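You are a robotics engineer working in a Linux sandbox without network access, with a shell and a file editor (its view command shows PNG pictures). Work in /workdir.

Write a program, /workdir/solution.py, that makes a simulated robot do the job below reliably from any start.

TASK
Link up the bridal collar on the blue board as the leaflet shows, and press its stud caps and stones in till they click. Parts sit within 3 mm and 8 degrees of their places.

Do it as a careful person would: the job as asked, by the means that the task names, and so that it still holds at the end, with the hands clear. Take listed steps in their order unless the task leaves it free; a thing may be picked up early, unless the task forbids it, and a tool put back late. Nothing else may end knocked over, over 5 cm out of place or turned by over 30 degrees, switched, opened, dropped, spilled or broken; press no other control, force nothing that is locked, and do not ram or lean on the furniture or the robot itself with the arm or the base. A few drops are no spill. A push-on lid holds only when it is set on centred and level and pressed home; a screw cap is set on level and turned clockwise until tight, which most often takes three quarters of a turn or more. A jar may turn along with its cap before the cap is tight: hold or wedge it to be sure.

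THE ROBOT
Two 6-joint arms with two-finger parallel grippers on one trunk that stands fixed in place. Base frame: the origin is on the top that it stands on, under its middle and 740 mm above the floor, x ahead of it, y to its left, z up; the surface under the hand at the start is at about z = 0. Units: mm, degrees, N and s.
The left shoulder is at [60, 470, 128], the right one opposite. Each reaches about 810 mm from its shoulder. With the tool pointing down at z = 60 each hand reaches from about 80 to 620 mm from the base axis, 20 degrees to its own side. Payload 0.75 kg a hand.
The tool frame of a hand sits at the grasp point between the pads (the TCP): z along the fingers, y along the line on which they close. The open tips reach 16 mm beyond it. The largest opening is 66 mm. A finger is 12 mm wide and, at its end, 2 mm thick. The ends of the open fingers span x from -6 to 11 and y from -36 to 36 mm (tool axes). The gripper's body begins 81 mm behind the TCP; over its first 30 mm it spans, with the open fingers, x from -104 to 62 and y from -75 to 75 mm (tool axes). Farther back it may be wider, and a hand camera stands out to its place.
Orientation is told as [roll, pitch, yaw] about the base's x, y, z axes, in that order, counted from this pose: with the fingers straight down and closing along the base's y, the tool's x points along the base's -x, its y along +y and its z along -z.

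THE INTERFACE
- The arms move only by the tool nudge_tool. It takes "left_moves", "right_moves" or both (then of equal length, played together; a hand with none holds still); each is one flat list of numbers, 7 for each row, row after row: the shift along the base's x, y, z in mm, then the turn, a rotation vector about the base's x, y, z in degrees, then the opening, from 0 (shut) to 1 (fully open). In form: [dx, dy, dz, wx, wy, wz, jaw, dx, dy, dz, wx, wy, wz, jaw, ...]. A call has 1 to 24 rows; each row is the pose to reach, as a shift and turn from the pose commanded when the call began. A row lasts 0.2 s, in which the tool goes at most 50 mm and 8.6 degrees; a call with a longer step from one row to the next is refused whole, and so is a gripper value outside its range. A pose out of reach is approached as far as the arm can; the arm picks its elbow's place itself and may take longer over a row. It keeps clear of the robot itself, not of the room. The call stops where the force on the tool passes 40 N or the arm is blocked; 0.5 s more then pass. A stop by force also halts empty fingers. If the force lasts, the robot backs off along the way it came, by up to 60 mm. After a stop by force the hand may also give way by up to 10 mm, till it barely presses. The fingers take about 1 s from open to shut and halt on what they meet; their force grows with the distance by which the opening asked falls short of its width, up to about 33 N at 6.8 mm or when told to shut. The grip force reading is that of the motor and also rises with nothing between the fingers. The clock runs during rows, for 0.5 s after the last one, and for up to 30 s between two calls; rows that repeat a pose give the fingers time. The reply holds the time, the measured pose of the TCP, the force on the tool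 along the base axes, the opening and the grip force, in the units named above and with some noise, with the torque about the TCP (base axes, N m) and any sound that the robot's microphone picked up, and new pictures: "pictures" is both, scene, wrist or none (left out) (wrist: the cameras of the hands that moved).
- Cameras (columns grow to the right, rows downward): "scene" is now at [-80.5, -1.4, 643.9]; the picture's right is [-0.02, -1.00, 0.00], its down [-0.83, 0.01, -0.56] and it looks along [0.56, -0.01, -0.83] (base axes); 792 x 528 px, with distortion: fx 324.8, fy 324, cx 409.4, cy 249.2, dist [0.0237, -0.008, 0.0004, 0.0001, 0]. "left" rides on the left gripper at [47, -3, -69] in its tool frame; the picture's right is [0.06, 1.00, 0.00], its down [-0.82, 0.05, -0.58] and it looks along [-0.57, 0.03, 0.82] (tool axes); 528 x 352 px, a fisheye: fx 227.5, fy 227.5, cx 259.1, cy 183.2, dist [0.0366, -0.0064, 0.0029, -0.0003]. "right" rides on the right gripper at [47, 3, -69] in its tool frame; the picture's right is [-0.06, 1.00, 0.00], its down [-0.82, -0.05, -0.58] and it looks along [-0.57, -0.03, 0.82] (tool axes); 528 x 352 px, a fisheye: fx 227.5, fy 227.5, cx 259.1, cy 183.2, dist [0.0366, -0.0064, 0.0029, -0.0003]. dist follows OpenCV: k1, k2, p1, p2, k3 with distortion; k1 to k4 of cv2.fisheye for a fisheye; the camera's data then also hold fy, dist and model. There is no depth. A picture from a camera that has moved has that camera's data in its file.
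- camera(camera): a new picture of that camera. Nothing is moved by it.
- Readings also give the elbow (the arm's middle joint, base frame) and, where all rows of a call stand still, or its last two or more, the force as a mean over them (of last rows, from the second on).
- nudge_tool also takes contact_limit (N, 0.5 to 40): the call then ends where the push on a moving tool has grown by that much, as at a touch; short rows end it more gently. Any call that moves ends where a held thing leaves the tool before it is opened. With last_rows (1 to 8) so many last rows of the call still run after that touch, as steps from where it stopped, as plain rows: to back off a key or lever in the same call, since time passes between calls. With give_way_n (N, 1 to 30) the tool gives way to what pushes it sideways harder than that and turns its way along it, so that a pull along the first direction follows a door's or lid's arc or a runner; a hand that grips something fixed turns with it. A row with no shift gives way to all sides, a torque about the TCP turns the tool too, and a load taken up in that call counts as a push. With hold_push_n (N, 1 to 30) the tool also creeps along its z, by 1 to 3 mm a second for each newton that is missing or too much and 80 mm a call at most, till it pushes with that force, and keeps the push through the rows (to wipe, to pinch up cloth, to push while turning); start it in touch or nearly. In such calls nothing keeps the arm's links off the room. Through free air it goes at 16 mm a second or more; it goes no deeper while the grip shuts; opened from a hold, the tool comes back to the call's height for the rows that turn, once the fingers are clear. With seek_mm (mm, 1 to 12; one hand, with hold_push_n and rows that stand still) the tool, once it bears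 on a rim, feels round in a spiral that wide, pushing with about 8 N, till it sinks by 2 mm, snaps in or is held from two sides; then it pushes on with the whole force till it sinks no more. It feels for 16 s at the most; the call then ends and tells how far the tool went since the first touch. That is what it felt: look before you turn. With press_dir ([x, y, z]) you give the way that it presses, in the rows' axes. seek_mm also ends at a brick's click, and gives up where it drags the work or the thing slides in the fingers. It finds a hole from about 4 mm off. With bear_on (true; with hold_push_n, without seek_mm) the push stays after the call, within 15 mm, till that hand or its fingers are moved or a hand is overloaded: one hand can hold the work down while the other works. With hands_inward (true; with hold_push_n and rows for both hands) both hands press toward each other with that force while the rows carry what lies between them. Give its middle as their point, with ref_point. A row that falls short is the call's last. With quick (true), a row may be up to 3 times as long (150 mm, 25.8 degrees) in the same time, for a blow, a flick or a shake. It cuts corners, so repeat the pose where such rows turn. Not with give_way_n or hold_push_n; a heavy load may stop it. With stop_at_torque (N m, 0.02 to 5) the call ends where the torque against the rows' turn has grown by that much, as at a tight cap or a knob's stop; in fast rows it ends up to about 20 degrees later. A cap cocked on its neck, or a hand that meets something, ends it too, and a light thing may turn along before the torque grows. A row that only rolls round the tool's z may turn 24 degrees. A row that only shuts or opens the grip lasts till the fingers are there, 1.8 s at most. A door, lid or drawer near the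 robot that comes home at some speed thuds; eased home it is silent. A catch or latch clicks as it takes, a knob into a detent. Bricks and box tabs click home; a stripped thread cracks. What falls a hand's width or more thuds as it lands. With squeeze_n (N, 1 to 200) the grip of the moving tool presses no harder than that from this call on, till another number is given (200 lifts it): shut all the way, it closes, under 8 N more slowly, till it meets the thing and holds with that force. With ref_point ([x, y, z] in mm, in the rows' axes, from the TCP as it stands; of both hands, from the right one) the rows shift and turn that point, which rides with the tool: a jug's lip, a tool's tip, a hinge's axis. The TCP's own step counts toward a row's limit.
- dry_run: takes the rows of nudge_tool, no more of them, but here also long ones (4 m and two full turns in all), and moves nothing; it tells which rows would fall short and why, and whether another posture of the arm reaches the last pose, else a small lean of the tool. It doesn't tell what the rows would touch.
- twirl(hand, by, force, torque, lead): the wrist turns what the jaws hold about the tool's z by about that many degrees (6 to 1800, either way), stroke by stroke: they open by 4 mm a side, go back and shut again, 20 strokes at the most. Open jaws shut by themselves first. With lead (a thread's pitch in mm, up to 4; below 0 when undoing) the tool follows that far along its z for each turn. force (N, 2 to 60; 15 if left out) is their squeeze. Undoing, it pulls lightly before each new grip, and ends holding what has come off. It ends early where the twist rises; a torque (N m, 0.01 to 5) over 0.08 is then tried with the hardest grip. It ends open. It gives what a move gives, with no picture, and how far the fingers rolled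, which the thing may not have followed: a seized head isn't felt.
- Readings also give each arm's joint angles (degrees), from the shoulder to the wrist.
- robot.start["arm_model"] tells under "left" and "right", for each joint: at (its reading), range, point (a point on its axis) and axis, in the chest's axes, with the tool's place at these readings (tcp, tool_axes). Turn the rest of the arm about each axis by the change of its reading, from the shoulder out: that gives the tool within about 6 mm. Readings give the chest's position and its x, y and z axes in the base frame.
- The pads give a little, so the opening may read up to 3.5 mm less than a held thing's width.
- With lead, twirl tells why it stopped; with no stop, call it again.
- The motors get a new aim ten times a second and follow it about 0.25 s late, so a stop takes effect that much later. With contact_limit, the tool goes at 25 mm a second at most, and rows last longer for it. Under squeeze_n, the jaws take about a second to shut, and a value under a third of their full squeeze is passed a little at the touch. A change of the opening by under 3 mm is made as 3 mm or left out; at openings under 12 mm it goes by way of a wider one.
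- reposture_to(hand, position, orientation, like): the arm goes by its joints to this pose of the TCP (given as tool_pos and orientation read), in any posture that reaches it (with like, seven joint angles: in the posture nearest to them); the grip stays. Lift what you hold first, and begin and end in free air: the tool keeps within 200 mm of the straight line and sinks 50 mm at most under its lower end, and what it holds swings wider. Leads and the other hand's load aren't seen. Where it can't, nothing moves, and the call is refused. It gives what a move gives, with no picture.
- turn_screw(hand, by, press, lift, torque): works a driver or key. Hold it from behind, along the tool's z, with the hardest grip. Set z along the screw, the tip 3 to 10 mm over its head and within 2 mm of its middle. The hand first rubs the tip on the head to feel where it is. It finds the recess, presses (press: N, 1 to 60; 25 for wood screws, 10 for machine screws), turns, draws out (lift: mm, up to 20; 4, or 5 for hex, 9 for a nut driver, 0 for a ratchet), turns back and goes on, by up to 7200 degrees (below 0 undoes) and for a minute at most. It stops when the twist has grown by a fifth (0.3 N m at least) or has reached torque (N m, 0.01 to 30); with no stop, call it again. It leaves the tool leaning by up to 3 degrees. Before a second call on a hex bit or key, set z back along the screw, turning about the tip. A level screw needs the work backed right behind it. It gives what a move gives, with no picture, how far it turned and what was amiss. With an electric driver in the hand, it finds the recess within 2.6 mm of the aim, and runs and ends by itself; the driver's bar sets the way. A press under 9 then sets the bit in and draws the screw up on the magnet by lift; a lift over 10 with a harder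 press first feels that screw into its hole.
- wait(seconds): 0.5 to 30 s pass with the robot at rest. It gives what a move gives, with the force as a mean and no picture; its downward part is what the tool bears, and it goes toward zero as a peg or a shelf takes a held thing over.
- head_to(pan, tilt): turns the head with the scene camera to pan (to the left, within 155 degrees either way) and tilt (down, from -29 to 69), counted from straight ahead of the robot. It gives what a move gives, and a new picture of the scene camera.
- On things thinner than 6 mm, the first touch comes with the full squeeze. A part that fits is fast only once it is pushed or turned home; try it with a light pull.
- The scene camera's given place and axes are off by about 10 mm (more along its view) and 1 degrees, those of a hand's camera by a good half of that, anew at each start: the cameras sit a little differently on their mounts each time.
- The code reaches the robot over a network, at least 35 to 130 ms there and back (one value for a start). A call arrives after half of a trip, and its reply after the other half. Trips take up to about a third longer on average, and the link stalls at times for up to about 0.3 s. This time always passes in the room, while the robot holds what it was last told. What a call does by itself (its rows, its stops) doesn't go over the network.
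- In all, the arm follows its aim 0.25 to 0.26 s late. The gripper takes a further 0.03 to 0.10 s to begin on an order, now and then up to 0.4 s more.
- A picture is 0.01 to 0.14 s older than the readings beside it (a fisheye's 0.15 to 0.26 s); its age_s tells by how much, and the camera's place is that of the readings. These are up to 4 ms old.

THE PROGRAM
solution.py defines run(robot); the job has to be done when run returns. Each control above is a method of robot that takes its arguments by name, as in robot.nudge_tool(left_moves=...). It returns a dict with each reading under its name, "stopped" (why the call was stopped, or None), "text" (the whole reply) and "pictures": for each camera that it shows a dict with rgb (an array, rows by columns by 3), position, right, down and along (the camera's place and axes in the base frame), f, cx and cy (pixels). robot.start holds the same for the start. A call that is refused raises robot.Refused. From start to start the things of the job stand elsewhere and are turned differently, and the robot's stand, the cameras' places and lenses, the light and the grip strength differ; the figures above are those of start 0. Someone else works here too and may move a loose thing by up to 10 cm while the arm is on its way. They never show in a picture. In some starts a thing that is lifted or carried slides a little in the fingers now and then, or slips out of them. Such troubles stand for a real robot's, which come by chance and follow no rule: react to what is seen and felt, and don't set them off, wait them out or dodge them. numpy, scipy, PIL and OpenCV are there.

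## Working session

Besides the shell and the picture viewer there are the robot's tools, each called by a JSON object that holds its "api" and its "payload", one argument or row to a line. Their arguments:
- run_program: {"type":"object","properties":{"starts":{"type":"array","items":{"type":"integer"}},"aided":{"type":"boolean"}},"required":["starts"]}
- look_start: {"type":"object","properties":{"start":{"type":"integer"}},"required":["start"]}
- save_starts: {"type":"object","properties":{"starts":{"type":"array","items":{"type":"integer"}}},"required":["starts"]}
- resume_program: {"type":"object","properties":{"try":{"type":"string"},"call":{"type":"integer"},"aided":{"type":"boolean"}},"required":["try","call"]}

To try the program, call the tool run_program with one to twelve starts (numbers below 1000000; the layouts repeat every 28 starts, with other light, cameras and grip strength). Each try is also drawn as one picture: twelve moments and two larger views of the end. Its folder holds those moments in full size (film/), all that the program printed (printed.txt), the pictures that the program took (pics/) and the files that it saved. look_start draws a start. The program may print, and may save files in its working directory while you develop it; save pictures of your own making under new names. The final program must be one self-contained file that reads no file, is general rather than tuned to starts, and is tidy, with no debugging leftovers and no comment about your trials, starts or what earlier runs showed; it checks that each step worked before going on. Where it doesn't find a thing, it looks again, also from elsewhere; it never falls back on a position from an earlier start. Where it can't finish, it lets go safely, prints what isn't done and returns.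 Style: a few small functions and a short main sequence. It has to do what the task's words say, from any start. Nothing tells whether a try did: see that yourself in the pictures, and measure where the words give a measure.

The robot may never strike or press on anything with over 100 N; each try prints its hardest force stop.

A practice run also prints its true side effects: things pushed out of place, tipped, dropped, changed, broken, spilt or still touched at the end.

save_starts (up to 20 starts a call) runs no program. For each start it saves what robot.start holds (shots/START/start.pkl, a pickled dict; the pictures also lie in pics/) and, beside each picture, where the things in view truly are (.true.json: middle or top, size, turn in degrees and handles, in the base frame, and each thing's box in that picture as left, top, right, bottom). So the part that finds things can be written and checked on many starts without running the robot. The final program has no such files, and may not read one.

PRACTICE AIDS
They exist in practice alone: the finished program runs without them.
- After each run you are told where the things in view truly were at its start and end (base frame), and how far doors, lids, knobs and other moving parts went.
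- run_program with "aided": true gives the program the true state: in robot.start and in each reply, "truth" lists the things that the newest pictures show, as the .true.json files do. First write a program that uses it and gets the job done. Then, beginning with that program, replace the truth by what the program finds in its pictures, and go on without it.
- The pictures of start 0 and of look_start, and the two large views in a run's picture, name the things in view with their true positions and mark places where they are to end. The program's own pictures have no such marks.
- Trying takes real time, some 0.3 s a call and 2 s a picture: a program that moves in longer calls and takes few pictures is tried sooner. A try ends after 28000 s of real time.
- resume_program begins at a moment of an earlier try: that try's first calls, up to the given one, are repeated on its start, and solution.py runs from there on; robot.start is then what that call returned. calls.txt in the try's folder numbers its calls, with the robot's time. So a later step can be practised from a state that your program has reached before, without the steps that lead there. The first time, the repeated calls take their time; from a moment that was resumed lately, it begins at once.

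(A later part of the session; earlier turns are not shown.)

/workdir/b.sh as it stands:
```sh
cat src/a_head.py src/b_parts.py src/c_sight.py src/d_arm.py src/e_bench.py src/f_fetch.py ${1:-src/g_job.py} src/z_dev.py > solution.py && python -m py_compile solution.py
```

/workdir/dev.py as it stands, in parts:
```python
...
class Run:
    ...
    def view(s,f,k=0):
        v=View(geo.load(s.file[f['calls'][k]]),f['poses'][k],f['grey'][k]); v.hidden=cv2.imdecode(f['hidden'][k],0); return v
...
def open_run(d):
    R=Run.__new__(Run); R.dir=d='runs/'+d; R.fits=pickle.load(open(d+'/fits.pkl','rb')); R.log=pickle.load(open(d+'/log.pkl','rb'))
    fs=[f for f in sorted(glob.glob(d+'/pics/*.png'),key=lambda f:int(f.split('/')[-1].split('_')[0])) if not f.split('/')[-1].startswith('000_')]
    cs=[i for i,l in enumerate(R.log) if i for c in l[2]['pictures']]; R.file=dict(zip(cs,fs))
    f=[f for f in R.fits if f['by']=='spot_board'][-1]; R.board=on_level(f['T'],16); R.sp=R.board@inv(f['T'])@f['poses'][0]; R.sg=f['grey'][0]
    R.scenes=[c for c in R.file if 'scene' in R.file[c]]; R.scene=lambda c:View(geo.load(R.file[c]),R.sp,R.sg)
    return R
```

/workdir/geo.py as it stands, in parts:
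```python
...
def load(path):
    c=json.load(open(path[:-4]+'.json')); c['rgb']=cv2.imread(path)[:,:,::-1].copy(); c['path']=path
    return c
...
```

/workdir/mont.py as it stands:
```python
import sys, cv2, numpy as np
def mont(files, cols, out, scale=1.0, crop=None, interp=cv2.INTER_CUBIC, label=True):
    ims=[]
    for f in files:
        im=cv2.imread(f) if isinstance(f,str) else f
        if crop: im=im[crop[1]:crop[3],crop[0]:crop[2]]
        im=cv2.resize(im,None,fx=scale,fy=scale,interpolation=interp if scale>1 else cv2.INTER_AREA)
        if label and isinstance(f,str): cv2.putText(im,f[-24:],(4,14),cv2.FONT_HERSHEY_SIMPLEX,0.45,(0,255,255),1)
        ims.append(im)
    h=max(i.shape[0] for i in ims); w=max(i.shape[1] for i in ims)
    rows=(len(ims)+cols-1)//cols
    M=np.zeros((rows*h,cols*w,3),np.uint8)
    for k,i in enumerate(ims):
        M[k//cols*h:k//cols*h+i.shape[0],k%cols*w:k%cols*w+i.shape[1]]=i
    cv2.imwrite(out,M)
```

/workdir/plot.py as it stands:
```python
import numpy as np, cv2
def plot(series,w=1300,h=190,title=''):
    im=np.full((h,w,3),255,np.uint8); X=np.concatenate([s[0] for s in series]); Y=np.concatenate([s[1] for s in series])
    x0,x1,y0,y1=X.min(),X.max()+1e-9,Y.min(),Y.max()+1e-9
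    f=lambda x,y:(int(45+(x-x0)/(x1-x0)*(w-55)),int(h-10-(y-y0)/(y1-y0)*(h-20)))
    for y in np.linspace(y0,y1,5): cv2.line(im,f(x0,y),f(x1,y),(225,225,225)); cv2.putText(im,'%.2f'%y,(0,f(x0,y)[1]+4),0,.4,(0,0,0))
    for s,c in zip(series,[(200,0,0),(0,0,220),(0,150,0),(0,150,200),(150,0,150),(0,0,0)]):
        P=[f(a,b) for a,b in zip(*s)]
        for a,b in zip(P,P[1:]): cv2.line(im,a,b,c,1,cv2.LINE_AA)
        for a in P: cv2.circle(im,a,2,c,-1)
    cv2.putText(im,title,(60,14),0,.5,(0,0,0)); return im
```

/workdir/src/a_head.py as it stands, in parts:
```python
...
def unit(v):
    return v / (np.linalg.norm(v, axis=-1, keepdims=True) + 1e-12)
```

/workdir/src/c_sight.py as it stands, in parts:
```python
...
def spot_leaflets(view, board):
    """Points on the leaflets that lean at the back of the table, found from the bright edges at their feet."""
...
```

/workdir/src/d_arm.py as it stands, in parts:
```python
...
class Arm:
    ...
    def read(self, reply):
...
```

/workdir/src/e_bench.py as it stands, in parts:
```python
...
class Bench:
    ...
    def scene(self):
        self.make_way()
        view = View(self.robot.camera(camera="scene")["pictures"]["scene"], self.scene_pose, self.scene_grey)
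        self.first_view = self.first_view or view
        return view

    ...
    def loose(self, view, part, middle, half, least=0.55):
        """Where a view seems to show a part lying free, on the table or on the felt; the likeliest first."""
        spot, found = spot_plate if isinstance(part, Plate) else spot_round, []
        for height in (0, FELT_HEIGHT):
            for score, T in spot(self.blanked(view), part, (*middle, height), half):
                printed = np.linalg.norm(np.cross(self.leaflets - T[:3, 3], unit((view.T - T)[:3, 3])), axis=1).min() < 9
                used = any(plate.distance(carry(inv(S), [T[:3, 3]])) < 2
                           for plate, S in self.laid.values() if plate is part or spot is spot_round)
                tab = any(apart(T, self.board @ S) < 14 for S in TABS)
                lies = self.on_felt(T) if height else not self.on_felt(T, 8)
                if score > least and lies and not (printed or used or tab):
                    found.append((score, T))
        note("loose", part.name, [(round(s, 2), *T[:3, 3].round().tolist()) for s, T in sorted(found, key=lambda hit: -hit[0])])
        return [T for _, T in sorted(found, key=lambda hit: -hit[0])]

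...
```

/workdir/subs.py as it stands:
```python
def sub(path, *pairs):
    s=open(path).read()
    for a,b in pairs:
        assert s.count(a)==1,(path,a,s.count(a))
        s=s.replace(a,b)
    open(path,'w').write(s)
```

```bash
cd /workdir; cat src/f_fetch.py src/g_job.py src/z_dev.py
```

```text
# ---------------------------------------------------------------- choosing a grasp

UNFIT, NOTHING = 60.0, np.zeros((0, 3))


def cheapest(options):
    return min(options, key=lambda option: option[0])


def toppled(T):
    return tilt_of(T) > 45


def strain(arm, hand, opening, obstacles):
    """How awkward a hand pose is; UNFIT or more where it is out of reach or has no room."""
    q = arm.joints(hand)
    stretch, (bend, roll) = arm.stretch(raised(hand, 15)), abs(q[4:])
    room = min(clearance(hand, opening, obstacles), arm.off_base(q))
    beyond = max(stretch - FULL_STRETCH, bend - 115, 15 - bend, roll - 165, tilt_of(hand) - 42, 0)
    return (0.15 * max(stretch - 560, 0) + 0.006 * roll + 0.2 * tilt_of(hand)
            + 0.1 * max(10 - room, 0) ** 2 + 10 * (room < 0) + (UNFIT + beyond) * (beyond > 0))


def near(points, T):
    return np.r_[points[np.linalg.norm(points - T[:3, 3], axis=1) < 280], [(0, 0, -999)]]


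def best_place(arm, part, held, places, obstacles):
    """The least strain with which the held part is put at one of some places, and that place."""
    obstacles = obstacles[np.linalg.norm((obstacles - carry(places[0], part.grip))[:, :2], axis=1) > part.width / 2 + 3]
    return cheapest((strain(arm, T @ inv(held), part.width + 6, obstacles), T) for T in places)


def best_grasp(bench, arm, part, T, clutter, places, leans):
    """The strain and the pose in the hand of the best grasp on a part at T that also suits one of some places."""
    grip, obstacles = carry(T, part.grip), bench.obstacles()
    around, there = near(np.concatenate([obstacles, carry(T, part.spikes), clutter]), T), near(obstacles, bench.board)
    hands = [S @ pose((0, 0, -1.5 if toppled(T) else lean / 15), (0, side * lean, 0))
             for lean in leans for side in {1, -1 if lean else 1}
             for S in (spins(flat(*grip, yaw_of(T)), 180) if toppled(T) else spins(T @ flat(*part.grip, arm.bearing(grip) - yaw_of(T))))]
    costs = [strain(arm, hand, part.width + 11, around) for hand in hands]
    best = np.inf, None
    for index in np.argsort(costs):
        if costs[index] < min(best[0], UNFIT) or best[1] is None:
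            held = inv(hands[index]) @ T
            best = cheapest([best, (costs[index] + best_place(arm, part, held, places, there)[0], held)])
    return best


def plan(bench, arms, part, T, places, clutter=NOTHING):
    """The best way to take a part from T: its strain, the part's pose in the hand, the arm and where it can go then.

    That is one of its places, or else a spot on the felt from which the arm nearest to those can take it upright.
    """
    def reach(arm, S):
        return arm.stretch(S @ flat(*part.grip))
    ways = [(*best_grasp(bench, arm, part, T, clutter, places, (0, 10, 20)), arm, places)
            for arm in arms if reach(arm, places[0]) < FULL_STRETCH - 14 and tilt_of(T) < 4]
    if all(way[0] > 9 for way in ways):
        taker = min(bench.arms, key=lambda arm: reach(arm, places[0]))
        for arm in arms:
            good = bench.free_spots(part, lambda S: max(reach(arm, S), reach(taker, S) + 20))
            cost, held = best_grasp(bench, arm, part, T, clutter, good, (0, 10, 20, 28, 35))
            rest, _ = best_grasp(bench, taker, part, good[0], NOTHING, places, (0, 10, 20))
            ways.append((cost + 5 + min(rest, 15), held, arm, good))
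    cost, held, arm, goals = cheapest(ways)
    note("plan", part.name, arm.side, cost, "lean", tilt_of(held), "direct" if goals is places else "relay")
    return cheapest(ways)


def plan_righting(bench, part, T, clutter, detour):
    """As plan, for a toppled stone or cap: the hand takes it leaning one way and puts it down leaning the other.

    Where there is no room for that, it is first carried to the felt as it lies, which counts as detour.
    """
    ways, tilt, obstacles = [], tilt_of(T), near(bench.obstacles(), bench.board)
    for arm in bench.arms:
        spots = bench.free_spots(part, arm.stretch)
        roomy = sorted(spots, key=lambda S: min(strain(arm, hand, 30, obstacles)
                                                for hand in spins(S @ pose((0, 0, 6), (0, 35, 0)), 180)))[:16]
        for S, turn in itertools.product(spins(T, 45 if tilt > 135 else 360), (70, 0)):
            goals = [spot @ part.tipped(tilt - turn) for spot in (roomy if tilt - turn > 45 else spots)]
            cost, held = best_grasp(bench, arm, part, S, clutter, goals, [35] if turn else [0, 20, 35])
            ways.append((cost + detour * (turn == 0), held @ inv(S) @ T, arm, [goal @ inv(S) @ T for goal in goals]))
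    cost, held, arm, goals = cheapest(ways)
    note("RIGHTING", part.name, arm.side, cost, tilt, tilt_of(goals[0]))
    return cheapest(ways)


# ---------------------------------------------------------------- finding a part

def measure(view, part, T):
    """The pose of a part that lies near T, or None."""
    level = np.r_[3 - 3 * abs(T[2, :3]), 8 * abs(T[2, :2]), 0]
    spread, least = ((3, 3, 2, 2, 2, 3), 0.7) if isinstance(part, Plate) else (level, 0.55)
    S, share = best_fit(fit(seen, part, T, spread) for seen in (view, view.showing(part)))
    if isinstance(part, Plate) and share < 0.85:            # it may rest on pins, studs or another plate
        askew, better = fit(view.showing(part), part, raised(T, 4), (4, 4, 4, 8, 8, 4), (10, 6, 3, 2, 2))
        S, share = best_fit([(S, share), (askew, better - 0.1)])
    note("measure", part.name, gap(S, np.eye(4)), share, tilt_of(S))
    return S if share > least else None


def clutter_round(view, T):
    """Points on whatever a view shows standing near T."""
    points, colours = view.from_above(T[:3, 3] + (0, 0, 6), 45)
    odd = np.nan_to_num(colours - np.nanmedian(colours, (0, 1)))
    standing = ndimage.binary_opening((np.ptp(odd, axis=-1) > 0.22) | (odd.min(-1) > 0.35), np.ones((4, 4)))
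    return points[::2, ::2][standing[::2, ::2]] + (0, 0, 6)


def guesses(bench, part):
    """Spots where a part may lie: where it left the fingers, then what the head sees, then what the hands see."""
    if bench.last_spot is not None:
        yield on_level(bench.last_spot, FELT_HEIGHT * bench.on_felt(bench.last_spot))
    tried = []
    for _ in range(3):
        seen = bench.loose(bench.scene(), part, (290, 0), (400, 760))
        fresh = [T for T in seen if all(apart(T, S) > 20 for S in tried)][:1]
        tried += fresh
        yield from fresh
    for out, bearings, lean in ((260, (75, 25, -15, -65), 25), (340, (-80, -50), 0)):
        for arm, bearing in itertools.product(bench.arms[::-1], bearings):
            T = flat(*arm.shoulder[:2], 170, bearing * np.sign(arm.shoulder[1])) @ pose((out, 0, 0), (0, lean, 0))
            if clearance(T, FULL_OPENING, bench.obstacles()) > 20:
                yield from bench.loose(look_from(bench, arm, T), part, carry(T, (80, 0, 0))[:2], 240)[:1]


def look_from(bench, arm, T):
    while clearance(T, FULL_OPENING, bench.leaflets) < 0:
        T = pose((-5, 0, 0)) @ T
    bench.make_way(arm)
    arm.opening = FULL_OPENING
    arm.travel(T, 8)
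    return arm.look()


def inspect(bench, arm, view, part, T):
    """A view and the pose in it of a part that seems to lie at T; one that may have toppled is seen from above."""
    if isinstance(part, Round) and part in bench.fallen:
        lean, obstacles = pose(turn=(0, 14, 0)), near(bench.obstacles(), T)
        hands = [S @ pose((0, 0, 122) - (lean @ arm.mount)[:3, 3]) @ lean for S in spins(T)]
        cost, hand = cheapest((strain(arm, hand, FULL_OPENING, obstacles), hand) for hand in hands)
        if cost < 30:
            view = look_from(bench, arm, hand)
            T = posture(view, part, (bench.loose(view, part, T[:2, 3], part.radius + 26, 0.2) + [T])[0])
    return view, measure(bench.blanked(view), part, T)


def find(bench, part, places):
    """Look at the likely spots from close by; the arm that saw the part, the part's pose and the clutter round it."""
    for spot in guesses(bench, part):
        _, held, arm, _ = plan(bench, bench.arms, part, spot, places)
        view = look_from(bench, arm, backed(spot @ inv(held), 60))
        faint = bench.loose(view, part, spot[:2, 3], 40, 0.2)       # the hand's shadow may dull it
        for guess in bench.loose(view, part, spot[:2, 3], 100)[:2] + faint[:1]:
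            close, T = inspect(bench, arm, view, part, guess)
            if T is not None:
                return arm, T, clutter_round(close.without([(part, T), *bench.laid.values()], 5), guess)
    raise Trouble(f"the {part.name} was not found")


# ---------------------------------------------------------------- handling a part

def check_hold(arm, view, slack=1.2):
    """Measure the held part in the fingers; tell if the view shows it well. A stone or cap must not have slid."""
    part = arm.part
    if not arm.holds():
        raise Trouble(f"the {part.name} is not in the fingers")
    spread = (2, 1, 2, 2, 5, 4) if isinstance(part, Plate) else (1, 0.3, 0.2, 0, 0, 0)
    T, share = best_fit(fit(view, part, arm.hand() @ arm.held, spread, (wide, wide // 2, 3, 2, 2)) for wide in (6, 14))
    held = inv(arm.hand()) @ T
    note("in hand", part.name, gap(held, arm.held), share, arm.width)
    if share < 0.65:
        return False
    if isinstance(part, Round) and apart(held, arm.held) > slack:
        raise Trouble(f"the {part.name} has slid in the fingers")
    arm.held = held
    return True


def grasp(bench, arm, part, T, held, by_sight=True):
    """Grip the part at T, so that it has the pose held in the hand."""
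    arm.opening = part.width + 11
    arm.travel(backed(T @ inv(held), 20), 2)
    if by_sight and (T := measure(bench.blanked(arm.look()), part, T)) is None:
        raise Trouble(f"the {part.name} is no longer there")
    if not arm.go(T @ inv(held), 1.7, step=10) and np.linalg.norm(gap(arm.hand() @ held, T)[:3]) > 5:
        arm.base_radius += 5
        raise Trouble(f"the hand does not get to the {part.name}")
    arm.set_opening(0)
    arm.part, arm.source, arm.held = part, T, inv(arm.hand()) @ T
    note("at grasp", gap(arm.held, held))
    arm.held[1, 3] -= carry(arm.held, part.grip)[1]
    check_hold(arm, arm.look(), slack=4)


def lift(arm, height):
    arm.go(raised(arm.hand(), height), 10, step=10)


def let_go(arm):
    arm.set_opening(arm.width + 8)
    lift(arm, 30)


def lower(arm, T):
    arm.follow(arm.route([T @ inv(arm.held)], 2.5), free=False)


def land(arm, place, rim):
    """Lower the held part to its place; where it meets the rim at that height above it, feel round for the way in."""
    def height():
        note("land", np.zeros(2), gap(arm.hand() @ arm.held, place), arm.force)
        return gap(arm.hand() @ arm.held, place)[2]
    above = raised(place, rim + 5) @ inv(arm.held)
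    for width in (3, 4):
        arm.go(above, 2.0, [raised(above, max(gap(arm.hand(), above)[2], 0))], step=10)
        for depth in (4, 6):
            lower(arm, raised(place, max(rim - depth, 0) - 0.5))
            if height() < rim / 2 or arm.clicks:
                return
        arm.seek(width)
        if height() < rim - 2 or arm.clicks:
            return
    raise Trouble(f"the {arm.part.name} does not go down into its place")


def set_down(bench, arm, T):
    """Carry the held part to a free spot and leave it there."""
    arm.travel(raised(T, 24) @ inv(arm.held), 3)
    if isinstance(arm.part, Plate):
        check_hold(arm, bench.blanked(arm.look()))
    arm.go(raised(T, 8) @ inv(arm.held), 3, step=10)
    lower(arm, raised(T, -1))
    let_go(arm)
    arm.part, bench.last_spot = None, T


def fetch(bench, part, places):
    """Find a part and bring it into a hand that reaches one of its places; that arm and that place."""
    righted = False
    for count in range(7):
        arm, T, clutter = find(bench, part, places)
        if righted and tilt_of(T) > 135:                    # what was stood on its base cannot rest on its dome
            T = T @ inv(part.tipped(180))
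        cost, held, arm, goals = (plan_righting(bench, part, T, clutter, 20 + 5 * count) if toppled(T)
                                  else plan(bench, [arm], part, T, places, clutter))
        bench.last_spot, righted = T, not toppled(goals[0])
        if cost < UNFIT:
            bench.make_way(arm)
            grasp(bench, arm, part, T, held)
            lift(arm, 25)
            place = best_place(arm, part, arm.held, goals, bench.obstacles())[1]
            if goals is places:
                return arm, place
            set_down(bench, arm, place)
    raise Trouble(f"no hand can bring the {part.name} to its place")

# ---------------------------------------------------------------- the job

def place_of(bench, name, board):
    """Where a plate is to go: on its mark, or for a link over the studs as they stand."""
    plate, mark = PLACES[name]
    if plate is not LINK:
        return board @ mark
    studs = np.array([(T @ seat)[:3, 3] for other, T in bench.laid.values() for _, seat in other.studs])
    eyes = carry(board @ mark, [(-LUG, 0, 0), (LUG, 0, 0)])
    a, b = (studs[np.linalg.norm(studs - eye, axis=1).argmin()] for eye in eyes)
    note("studs apart", np.linalg.norm(a - b))
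    return flat(*(a + b)[:2] / 2, FELT_HEIGHT, np.degrees(np.arctan2(*(b - a)[1::-1])))


def check_laid(bench, arm, name):
    plate, mark = PLACES[name]
    arm.set_opening(FULL_OPENING)
    view = arm.look()
    T = measure(bench.blanked(view), plate, bench.board @ mark)
    if T is None:
        raise Trouble(f"the {name} is not seen in its place")
    miss = gap(T, bench.board_in(view.without([(plate, T)])) @ mark)
    note("laid", name, miss)
    if np.linalg.norm(miss[:2]) > 2.4 or miss[2] > 2.5 or tilt_of(T) > 3 or abs(miss[5]) > 5:
        raise Trouble(f"the {name} does not lie flat on its mark")
    bench.laid[name] = plate, on_level(T, FELT_HEIGHT)


def lay(bench, name):
    """Lay a plate between its pins, or a link over its two studs."""
    plate = PLACES[name][0]
    arm, place = fetch(bench, plate, [place_of(bench, name, bench.board)])
    arm.travel(raised(place, 28) @ inv(arm.held), 2)
    view = arm.look()
    if not check_hold(arm, bench.blanked(view)):
        raise Trouble(f"the {name} is not seen well in the fingers")
    view = view.without([(plate, arm.hand() @ arm.held)])
    bench.refresh(view)
    land(arm, place_of(bench, name, bench.board_in(view)), 7.5 if plate is LINK else 4.7)
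    let_go(arm)
    check_laid(bench, arm, name)


def set_on(bench, name, part, seat):
    """Fetch a stone or cap and leave it on its seat in a laid plate; the arm that has done it."""
    arm, place = fetch(bench, part, spins(bench.laid[name][1] @ seat))
    aside = 30 * unit((carry(bench.board, (0, 70, 0)) - place[:3, 3])[:2])
    hovers = [pose((*shift, 32)) @ place @ inv(arm.held) for shift in (aside, (0, 0))]
    for hover in hovers if clearance(hovers[0], 0, bench.leaflets) > 5 else hovers[1:]:
        arm.travel(hover, 2)
        view = arm.look()
        seen = check_hold(arm, view)
        bench.refresh(view.without([(part, arm.hand() @ arm.held)]))
        if seen:
            break
    place = flat(*(bench.laid[name][1] @ seat)[:3, 3], yaw_of(place))
    land(arm, place, STUD_TOP - CAP_SEAT if part is CAP else BEZEL_TOP - BEZEL_FLOOR)
    let_go(arm)
    arm.part = bench.last_spot = None
    return arm


def press_home(bench, arm, part, place):
    """Press on a stone or cap with the shut fingers, harder and harder; tell if it then stands at its seat's height."""
    obstacles = bench.obstacles()
    top = min(spins(raised(place, part.height)),
              key=lambda T: strain(arm, T, 0, obstacles) + 0.05 * abs(gap(T, arm.hand())[5]))
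    arm.opening = 0
    arm.travel(raised(top, 6), 1.8)
    for force in (4, 11, 16, 21, 26):
        arm.bear(top, force)
        height = gap(arm.hand(), top)[2]
        note("bear", force, gap(arm.hand(), top), arm.force, bench.clicked())
        if not -3 < height < 4 or (force > 10 and (bench.clicked() or height > 2.8)):
            break
    arm.go(raised(top, 30), 10, step=10)
    return abs(height) < 3


def take_off(bench, part, spot):
    """Move a stone or cap that has strayed onto the collar to a free spot, unless the grip makes it click in."""
    arm = bench.nearest(spot)
    walls = [ring(carry(T @ seat, (0, 0, -BEZEL_FLOOR)), stone.radius + 1.6, [BEZEL_TOP], 32)
             for plate, T in bench.laid.values() for stone, seat in plate.bezels]
    obstacles, opening = near(np.concatenate([bench.obstacles(), *walls]), spot), part.width + 11
    hand = min((S for height in (5, 9, 12.5) for S in spins(raised(spot, height))),
               key=lambda S: strain(arm, S, opening, obstacles) + 20 * (clearance(S, opening, obstacles) < 1.2) + 2 * S[2, 3])
    note("TAKE OFF", part.name, hand[:3, 3], clearance(hand, opening, obstacles))
    grasp(bench, arm, part, hand @ pose(-part.grip), pose(-part.grip), by_sight=False)
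    for height in (0, 2, 3, 3):
        lift(arm, height)
        if bench.clicked():
            raise Trouble(f"the {part.name} is still to be pressed")
    lift(arm, 20)
    set_down(bench, arm, best_place(arm, part, arm.held, bench.free_spots(part, arm.stretch), bench.obstacles())[1])


def press_in(bench, name, part, seat):
    """Bring a stone or cap to its seat, unless it has fallen right onto that, and press it home."""
    place, spot = bench.laid[name][1] @ seat, bench.stray(part)
    if bench.clicked() or (spot is not None and apart(spot, place) < 4):
        arm = bench.nearest(place)
    else:
        if spot is not None:
            take_off(bench, part, spot)
        arm = set_on(bench, name, part, seat)
        place = bench.laid[name][1] @ seat
    if not (press_home(bench, arm, part, place) and bench.clicked()):
        bench.fallen.add(part)
        if not bench.clicked() and (spot := bench.stray(part)) is not None:
            take_off(bench, part, spot)
        raise Trouble(f"the {part.name} has not clicked in")
    bench.seated.append((part, place))


def press_again(bench):
    """If a stone or cap was heard to pop out, press on all of them once more."""
    for part, place in bench.seated if any(arm.pops for arm in bench.arms) else ():
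        bench.begin_step()
        bench.make_way(bench.nearest(place))
        if not press_home(bench, bench.nearest(place), part, place):
            raise Trouble(f"a {part.name} has left its seat")


def tidy_up(bench):
    """Put back what a hand still holds, note where the part in work is, and take the hands clear."""
    for arm in bench.arms:
        bench.fallen.add(arm.part)
        if arm.holds() and not bench.clicked():
            lift(arm, 15)
            set_down(bench, arm, arm.source)
        elif arm.part:
            arm.part, bench.last_spot = None, arm.hand() @ arm.held
        if arm.hand()[2, 3] < SAFE_HEIGHT:
            let_go(arm)
    bench.make_way()
    for arm in bench.arms:
        arm.anchor()


def persist(bench, step, *arguments, tries=8):
    """Do a step, after any trouble anew; tell if it is done."""
    for attempt in range(tries):
        try:
            if attempt:
                tidy_up(bench)
            step(bench, *arguments)
            return True
        except (Trouble, bench.robot.Refused) as why:
            note("TROUBLE", why)
    return False


def list_steps(bench):
    steps = [("find the board", survey)]
    steps += [(f"tie the {arm.side} hand to the board", tie_to_board, arm) for arm in bench.arms]
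    steps += [(f"lay the {name}", lay, name) for name in PLACES]
    for seats in ("studs", "bezels"):
        steps += [(f"press in a {part.name} on the {name}", press_in, name, part, seat)
                  for name, (plate, _) in PLACES.items() for part, seat in getattr(plate, seats)]
    return steps + [("make sure that nothing has popped out", press_again)]


def run(robot):
    bench = Bench(robot)
    persist(bench, tidy_up)
    steps = list_steps(bench)
    while steps and persist(bench, *steps[0][1:]):
        del steps[0]
        bench.begin_step()
    persist(bench, tidy_up)
    print("Not done: " + "; ".join(step[0] for step in steps) if steps else "The collar is done.")


# ---- development logging
import pickle as _pickle, time as _time, traceback as _tb, sys as _sys
LOG, FITS = [], []


NOTES = open('notes.txt', 'w')


def note(*a):
    if isinstance(a[0], str) and a[0].isupper():
        print('[%d]' % (len(LOG) - 1), *a)
    print('[%d]' % (len(LOG) - 1), *[round(float(x), 2) if isinstance(x, (float, np.floating)) else x for x in a], file=NOTES, flush=True)


class _Rec:
    def __init__(self, robot):
        self._r = robot
        self.start = robot.start
        self.Refused = robot.Refused
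        self._keep('start', {}, robot.start)

    def _keep(self, name, kw, r):
        d = dict(r)
        d['pictures'] = {c: {k: v for k, v in p.items() if k != 'rgb'} for c, p in (r.get('pictures') or {}).items()}
        for p in (r.get('pictures') or {}).values():
            p['call'] = len(LOG)
        LOG.append((name, kw, d))
        extra = [l for l in r['text'].split('\n') if l and not l.startswith(('t:', 'left_', 'right_', 'left joints', 'right joints', 'chest', 'head', 'pictures', 'stops so far'))]
        if extra and name not in ('camera', 'start'):
            note(' ' if extra == ['heard: snap'] else 'REPLY', 't=%s' % r.get('t'), extra)

    def __getattr__(self, name):
        def call(**kw):
            r = getattr(self._r, name)(**kw)
            self._keep(name, kw, r)
            return r
        return call


_fit, _run = fit, run


def fit(view, shape, start, spread, *a, **k):
    T, share = _fit(view, shape, start, spread, *a, **k)
    views, by = [view], _sys._getframe(1)
    by = by.f_code.co_qualname.split('.<')[0].split('.')[-1]
    FITS.append(dict(calls=[v.lens.get('call') for v in views], poses=[v.T for v in views], shape=getattr(shape, 'name', shape.shade), start=start, T=T,
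                     share=share, spread=spread, by=by, grey=[np.array(v.grey) for v in views],
                     hidden=[cv2.imencode('.png', v.hidden)[1] for v in views]))
    return T, share


def run(robot):
    np.set_printoptions(precision=2, suppress=True, linewidth=200)
    try:
        _run(_Rec(robot))
    finally:
        _pickle.dump(LOG, open('log.pkl', 'wb'))
        _pickle.dump(FITS, open('fits.pkl', 'wb'))
        print('cpu', round(_time.process_time(), 1))
```

```bash
cd /workdir; cat pic.py; cat dev.py; grep -n "" runs/035_start67/notes.txt | sed -n '/\[27[0-9]\]/,/\[345\]/p' | cut -c1-220 | head -50
```

```text
# python pic.py out cols scale run:call[:crop x,y,half] ...
exec(open('dev.py').read())
ims=[];RS={}
for a in sys.argv[4:]:
    p=a.split(':'); R=RS.get(p[0]) or RS.setdefault(p[0],Run(p[0])); im=cv2.imread(R.file[int(p[1])])
    if len(p)>2:
        x,y,h=map(int,p[2].split(',')); im=cv2.resize(im[max(y-h,0):y+h,max(x-h*3//2,0):x+h*3//2],(528,352),interpolation=cv2.INTER_CUBIC)
    elif im.shape[1]>528: im=cv2.resize(im,(528,352),interpolation=cv2.INTER_AREA)
    cv2.putText(im,a,(3,13),0,.45,(0,255,255)); ims.append(im)
mont(ims,int(sys.argv[2]),sys.argv[1],float(sys.argv[3]))
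import geo, json, time, sys, glob, pickle
for f in 'a_head b_parts c_sight d_arm'.split(): exec(open(f'src/{f}.py').read())
from mont import mont
from plot import plot
np.set_printoptions(precision=2,suppress=True,linewidth=200)
SH={p.name:p for p in (PENDANT,LEFT_END,RIGHT_END,LINK,CAP,WHITE,RED,BLUE,GREEN)}; SH.update(line=MARKS,blue=FELT_EDGE,dark=finger_edges(66))
def show(v,items,centre=None,half=60,scale=4,gain=110):
    im=np.clip(v.rgb*gain,0,255).astype(np.uint8); im[...,2][v.hidden>0]//=2
    im=cv2.resize(im,None,fx=scale,fy=scale,interpolation=cv2.INTER_CUBIC)
    for k,(shape,T) in enumerate(items):
        P=shape if isinstance(shape,np.ndarray) else shape.outline(carry(inv(T),v.T[:3,3]))[0]
        for u in v.pixels(carry(T,P)): cv2.circle(im,tuple(((u+.5)*scale-.5).round().astype(int)),1,[(255,0,255),(0,255,255),(255,255,255)][k%3],-1)
    if centre is not None:
        im=cv2.getRectSubPix(im,(2*half*scale,)*2,tuple(float(round(a)) for a in (v.pixels(centre)+.5)*scale))
    return im[:,:,::-1].copy()
class Run:
    def __init__(s,n):
        s.dir=min(glob.glob(f'runs/{n}*'),key=len); s.log=pickle.load(open(s.dir+'/log.pkl','rb')); s.fits=pickle.load(open(s.dir+'/fits.pkl','rb'))
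        fs=[f for f in sorted(glob.glob(s.dir+'/pics/*.png'),key=lambda f:int(f.split('/')[-1].split('_')[0])) if not f.split('/')[-1].startswith('000_')]
        cs=[i for i,l in enumerate(s.log) if i for c in l[2]['pictures']]; s.file=dict(zip(cs,fs))
    def view(s,f,k=0):
        v=View(geo.load(s.file[f['calls'][k]]),f['poses'][k],f['grey'][k]); v.hidden=cv2.imdecode(f['hidden'][k],0); return v
    def tile(s,f,half=None,size=300):
        sh=SH[f['shape']]; half=half or (30 if isinstance(sh,Round) else 100); v=s.view(f,-1)
        im=show(v,[(sh,f['T'])],carry(f['T'],(0,0,6) if isinstance(sh,Round) else (0,-15,0)),half,max(1,round(size/2/half))); im=cv2.resize(im,(size,size),interpolation=cv2.INTER_AREA)
        cv2.putText(im,'%d %s %.2f'%(f['calls'][-1],f['by'],f['share']),(3,13),0,.45,(0,255,255)); return im
    def joints(s,side):
        class R: start=dict(s.log[0][2],pictures={side:s.log[0][2]['pictures'][side]})
        A=Arm(R,side); C=A.forward(A.q)@pose(TOOL_POINT); out=[]
        for i,(name,kw,r) in enumerate(s.log):
            if side+'_moves' in kw:
                for m in np.array(kw[side+'_moves']).reshape(-1,7):
                    T=C.copy(); T[:3,:3]=pose(turn=m[3:6])[:3,:3]@C[:3,:3]; T[:3,3]+=m[:3]
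                C=T; A.read(r); out.append((i,A.inverse(C@pose(-TOOL_POINT)),A.q.copy(),r))
                if r['stopped']: C=A.forward(A.q)@pose(TOOL_POINT)
        return A,out
def open_run(d):
    R=Run.__new__(Run); R.dir=d='runs/'+d; R.fits=pickle.load(open(d+'/fits.pkl','rb')); R.log=pickle.load(open(d+'/log.pkl','rb'))
    fs=[f for f in sorted(glob.glob(d+'/pics/*.png'),key=lambda f:int(f.split('/')[-1].split('_')[0])) if not f.split('/')[-1].startswith('000_')]
    cs=[i for i,l in enumerate(R.log) if i for c in l[2]['pictures']]; R.file=dict(zip(cs,fs))
    f=[f for f in R.fits if f['by']=='spot_board'][-1]; R.board=on_level(f['T'],16); R.sp=R.board@inv(f['T'])@f['poses'][0]; R.sg=f['grey'][0]
    R.scenes=[c for c in R.file if 'scene' in R.file[c]]; R.scene=lambda c:View(geo.load(R.file[c]),R.sp,R.sg)
    return R
194:[271] land [0. 0.] [-0.28  0.42  1.23  0.05 -0.06 -0.06] [1.1 1.9 2.7]
195:[275]   t=429.0 ['heard: snap']
196:[275] bear 4 [-0.58  0.01  0.69  0.28 -0.09  0.05] [ 1.   2.9 12.1] True
197:[276] bear 11 [-0.58  0.01  0.69  0.28 -0.09  0.05] [-0.7 -0.9 14.5] True
198:[279] loose stud cap [(np.float32(1.0), 594.0, -343.0, 0.0)]
199:[279] plan stud cap right 3.48 lean 0.0 direct
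200:[283] loose stud cap []
201:[283] loose stud cap []
202:[286] loose stud cap [(np.float32(0.99), 594.0, -342.0, 0.0)]
203:[287] loose stud cap [(np.float32(1.0), 594.0, -342.0, 0.0)]
204:[289] loose stud cap []
205:[291] loose stud cap []
206:[293] loose stud cap [(np.float32(0.94), 597.0, -342.0, 0.0)]
207:[293] plan stud cap right 3.77 lean 0.0 direct
208:[297] loose stud cap []
209:[297] loose stud cap []
210:[300] loose stud cap []
211:[303] loose stud cap []
212:[305] loose stud cap []
213:[307] loose stud cap []
214:[309] loose stud cap []
215:[312] loose stud cap []
216:[315] loose stud cap []
217:[315] TROUBLE the stud cap was not found
218:[319] stray [(array([ 404., -173.,   25.]), np.float32(0.18)), (array([404.,  51.,  25.]), np.float32(0.17)), (array([239.,  42.,  25.]), np.float32(0.17))]
219:[320] loose stud cap [(np.float32(0.98), 594.0, -343.0, 0.0)]
220:[320] plan stud cap right 3.48 lean 0.0 direct
221:[324] loose stud cap []
222:[324] loose stud cap []
223:[327] loose stud cap [(np.float32(0.99), 594.0, -343.0, 0.0)]
224:[328] loose stud cap [(np.float32(1.0), 594.0, -342.0, 0.0)]
225:[330] loose stud cap []
226:[332] loose stud cap []
227:[334] loose stud cap [(np.float32(1.05), 597.0, -342.0, 0.0)]
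228:[334] plan stud cap right 3.77 lean 0.0 direct
229:[337] loose stud cap []
230:[337] loose stud cap []
231:[340] loose stud cap []
232:[343] loose stud cap []
233:[345] loose stud cap []
```

```bash
cd /workdir; sed -n 233,260p runs/035_start67/notes.txt | cut -c1-200; python pic.py v/a.png 2 1.2 035_start67:279 035_start67:283 035_start67:297 035_start67:324
```

```text
[345] loose stud cap []
[347] loose stud cap []
[349] loose stud cap []
[352] loose stud cap []
[355] loose stud cap []
[355] TROUBLE the stud cap was not found
[359] stray [(array([256., -43.,  25.]), np.float32(0.17)), (array([ 346., -186.,   25.]), np.float32(0.17)), (array([ 348., -108.,   25.]), np.float32(0.17))]
[360] loose stud cap [(np.float32(1.02), 594.0, -342.0, 0.0)]
[360] plan stud cap right 4.86 lean 10.0 direct
[363] loose stud cap [(np.float32(1.14), 596.0, -341.0, 0.0)]
[363] loose stud cap [(np.float32(1.14), 596.0, -341.0, 0.0)]
[363] measure stud cap [ 596.93 -342.25    0.      0.      0.      0.  ] 1.0 0.0
[363] plan stud cap right 3.49 lean 0.0 direct
[367] measure stud cap [ 596.58 -342.25    0.      0.      0.      0.  ] 0.97 0.0
[370] at grasp [-0.12 -0.9  -0.12 -0.17  0.21  0.41]
[371] in hand stud cap [ 0.17 -0.06  0.08 -0.   -0.    0.  ] 0.93 11.2
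[376] in hand stud cap [-0.19 -0.12 -0.03  0.   -0.   -0.  ] 0.63 11.2
[376] refresh pendant [ 0.06  0.08 -0.01 -0.01 -0.01  0.38] 0.94
[376] refresh right end [0. 0. 0. 0. 0. 0.] 0.0
[376] refresh left end [-0.38  0.03  0.    0.    0.    0.07] 0.58
[376] refresh right link [0. 0. 0. 0. 0. 0.] 0.0
[376] refresh left link [-0.33 -0.46  0.11  0.07  0.04 -0.16] 0.95
[378] in hand stud cap [-0.06  0.18 -0.02  0.   -0.   -0.  ] 0.36 11.2
[378] refresh pendant [-0.64 -0.13  0.01  0.   -0.   -0.14] 0.56
[378] refresh right end [0. 0. 0. 0. 0. 0.] 0.0
[378] refresh left end [-0.48 -0.33  0.01  0.03 -0.   -0.07] 0.64
[378] refresh right link [0. 0. 0. 0. 0. 0.] 0.0
[378] refresh left link [-0.43  0.11  0.13  0.04  0.02  0.21] 0.98
```

View /workdir/v/a.png

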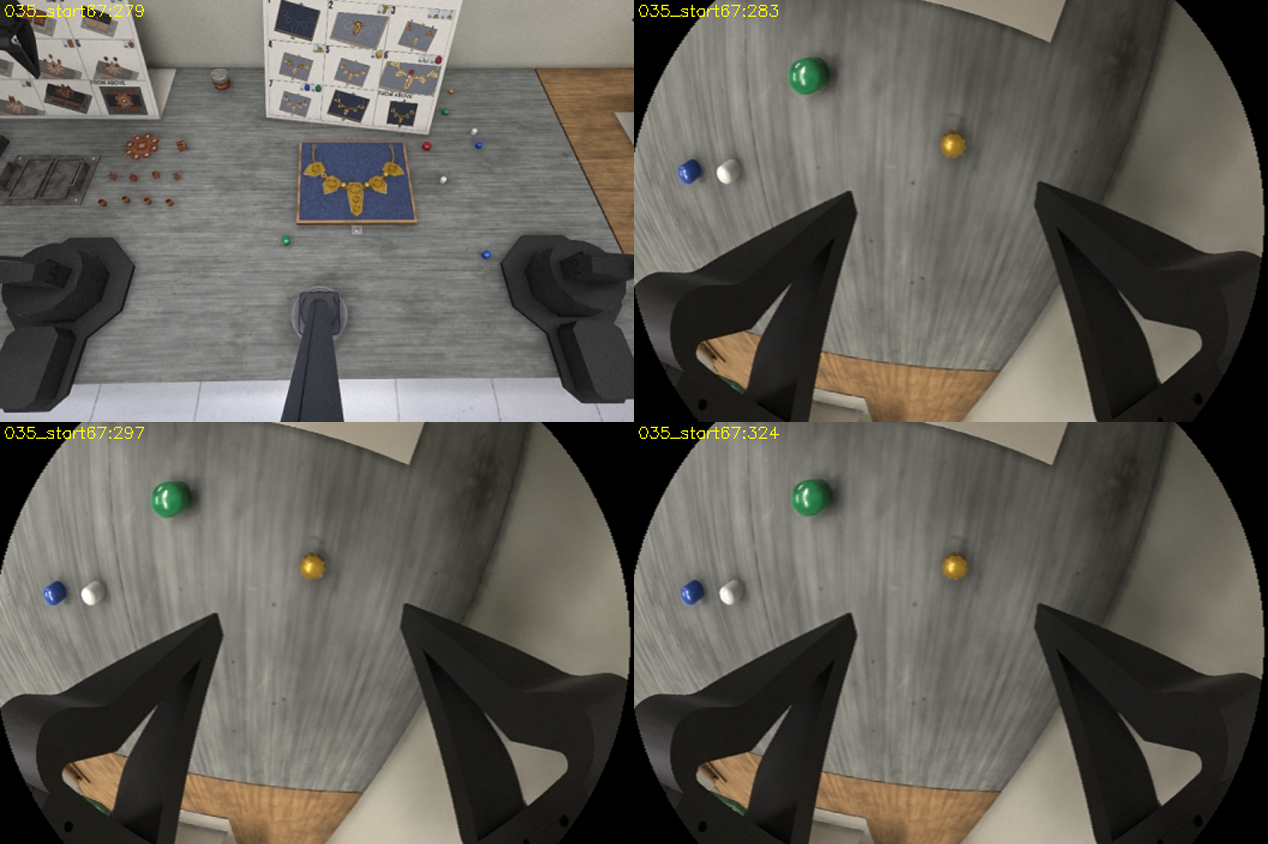

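```bash
cd /workdir; cat > t26.py <<'E'
exec(open('dev.py').read())
R=open_run('035_start67')
v=R.scene(R.scenes[0]); L=spot_leaflets(v,R.board)
# camera pose of the wrist picture: from the fit at 363 we know the order of size; rebuild from the picture's own data
for c in (283,297,363):
    p=geo.load(R.file[c]); eye=np.array(p['position'])+(0,22,0); T=np.array([596,-342,0.])
    d=np.linalg.norm(np.cross(L-T,unit(eye-T)),axis=1); a=(L-T)@unit(eye-T)
    print(c,eye,np.linalg.norm(eye-T),d.min(),a[d.argmin()],L[d.argmin()])
E
python t26.py
```

```text
283 [ 585.8 -299.3  143.4] 149.96963025892944 8.755371966369847 263.2799716304482 [ 583. -260.  250.]
297 [ 588.8 -298.5  144.5] 151.0772650003964 4.366871429986181 262.0036840082846 [ 587. -264.  250.]
363 [ 589.8 -322.1  150.3] 151.73839329583006 44.538147504889885 258.22732895034903 [ 587. -264.  250.]
```

```bash
cd /workdir; cat b.sh; cat summ.py; python - <<'E'
from subs import sub
sub('src/e_bench.py',
("""        spot, found = spot_plate if isinstance(part, Plate) else spot_round, []
""","""        spot, found = spot_plate if isinstance(part, Plate) else spot_round, []
        leaflets = self.leaflets[self.leaflets[:, 2] < view.T[2, 3]]
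"""),
("""                printed = np.linalg.norm(np.cross(self.leaflets - T[:3, 3], unit((view.T - T)[:3, 3])), axis=1).min() < 9
""","""                printed = (np.linalg.norm(np.cross(leaflets - T[:3, 3], unit((view.T - T)[:3, 3])), axis=1) < 9).any()
"""))
E
python -c "import pyflakes" ; python -c "import pycodestyle"; python --version; awk 'length>120' src/[a-g]_*.py | wc -l;  awk 'length>130' src/[a-g]_*.py
```

```text
cat src/a_head.py src/b_parts.py src/c_sight.py src/d_arm.py src/e_bench.py src/f_fetch.py ${1:-src/g_job.py} src/z_dev.py > solution.py && python -m py_compile solution.py
# summary of tries: python summ.py 022
import sys,glob,re,numpy as np
for d in sorted(glob.glob(f'runs/{sys.argv[1]}_*'),key=lambda d:int(d.split('start')[1])):
    L=open(d+'/notes.txt').read().split('\n')
    def vec(l,k=0): return np.array(re.findall(r'\[([-\d. e+]+)\]',l[l.index(']')+1:])[k].split(),float)
    gz=[vec(l)[2] for l in L if ' at grasp' in l]
    lands=[];n=0
    for l in L:
        if ' land ' in l: n+=1
        elif n: lands.append(n); n=0
    laid=[vec(l) for l in L if ' laid ' in l]
    hs=[float(l.split(']')[-1].split()[0]) for l in L if ' in hand' in l]
    sl=[l[:110] for l in L if ' in hand' in l and float(l.split(']')[-1].split()[0])>.65 and (np.abs(vec(l)[:3]).max()>1.5 or np.abs(vec(l)[3:]).max()>3)]
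    print(d[5:],'grasp z %.1f..%.1f'%(min(gz),max(gz)),'lands',lands,'laid max %.1f mm %.1f deg'%(max(np.hypot(*v[:2]) for v in laid),max(abs(v[5]) for v in laid)),'low holds',sum(h<.65 for h in hs))
    for l in sl: print('     ',l)
Python 3.13.15
12
             for S in (spins(flat(*grip, yaw_of(T)), 180) if toppled(T) else spins(T @ flat(*part.grip, arm.bearing(grip) - yaw_of(T))))]Traceback (most recent call last):
  File "<string>", line 1, in <module>
    import pyflakes
ModuleNotFoundError: No module named 'pyflakes'
Traceback (most recent call last):
  File "<string>", line 1, in <module>
    import pycodestyle
ModuleNotFoundError: No module named 'pycodestyle'
```

```bash
cd /workdir; sh b.sh; cp -r src old/src_036
```

```text
(no output)
```

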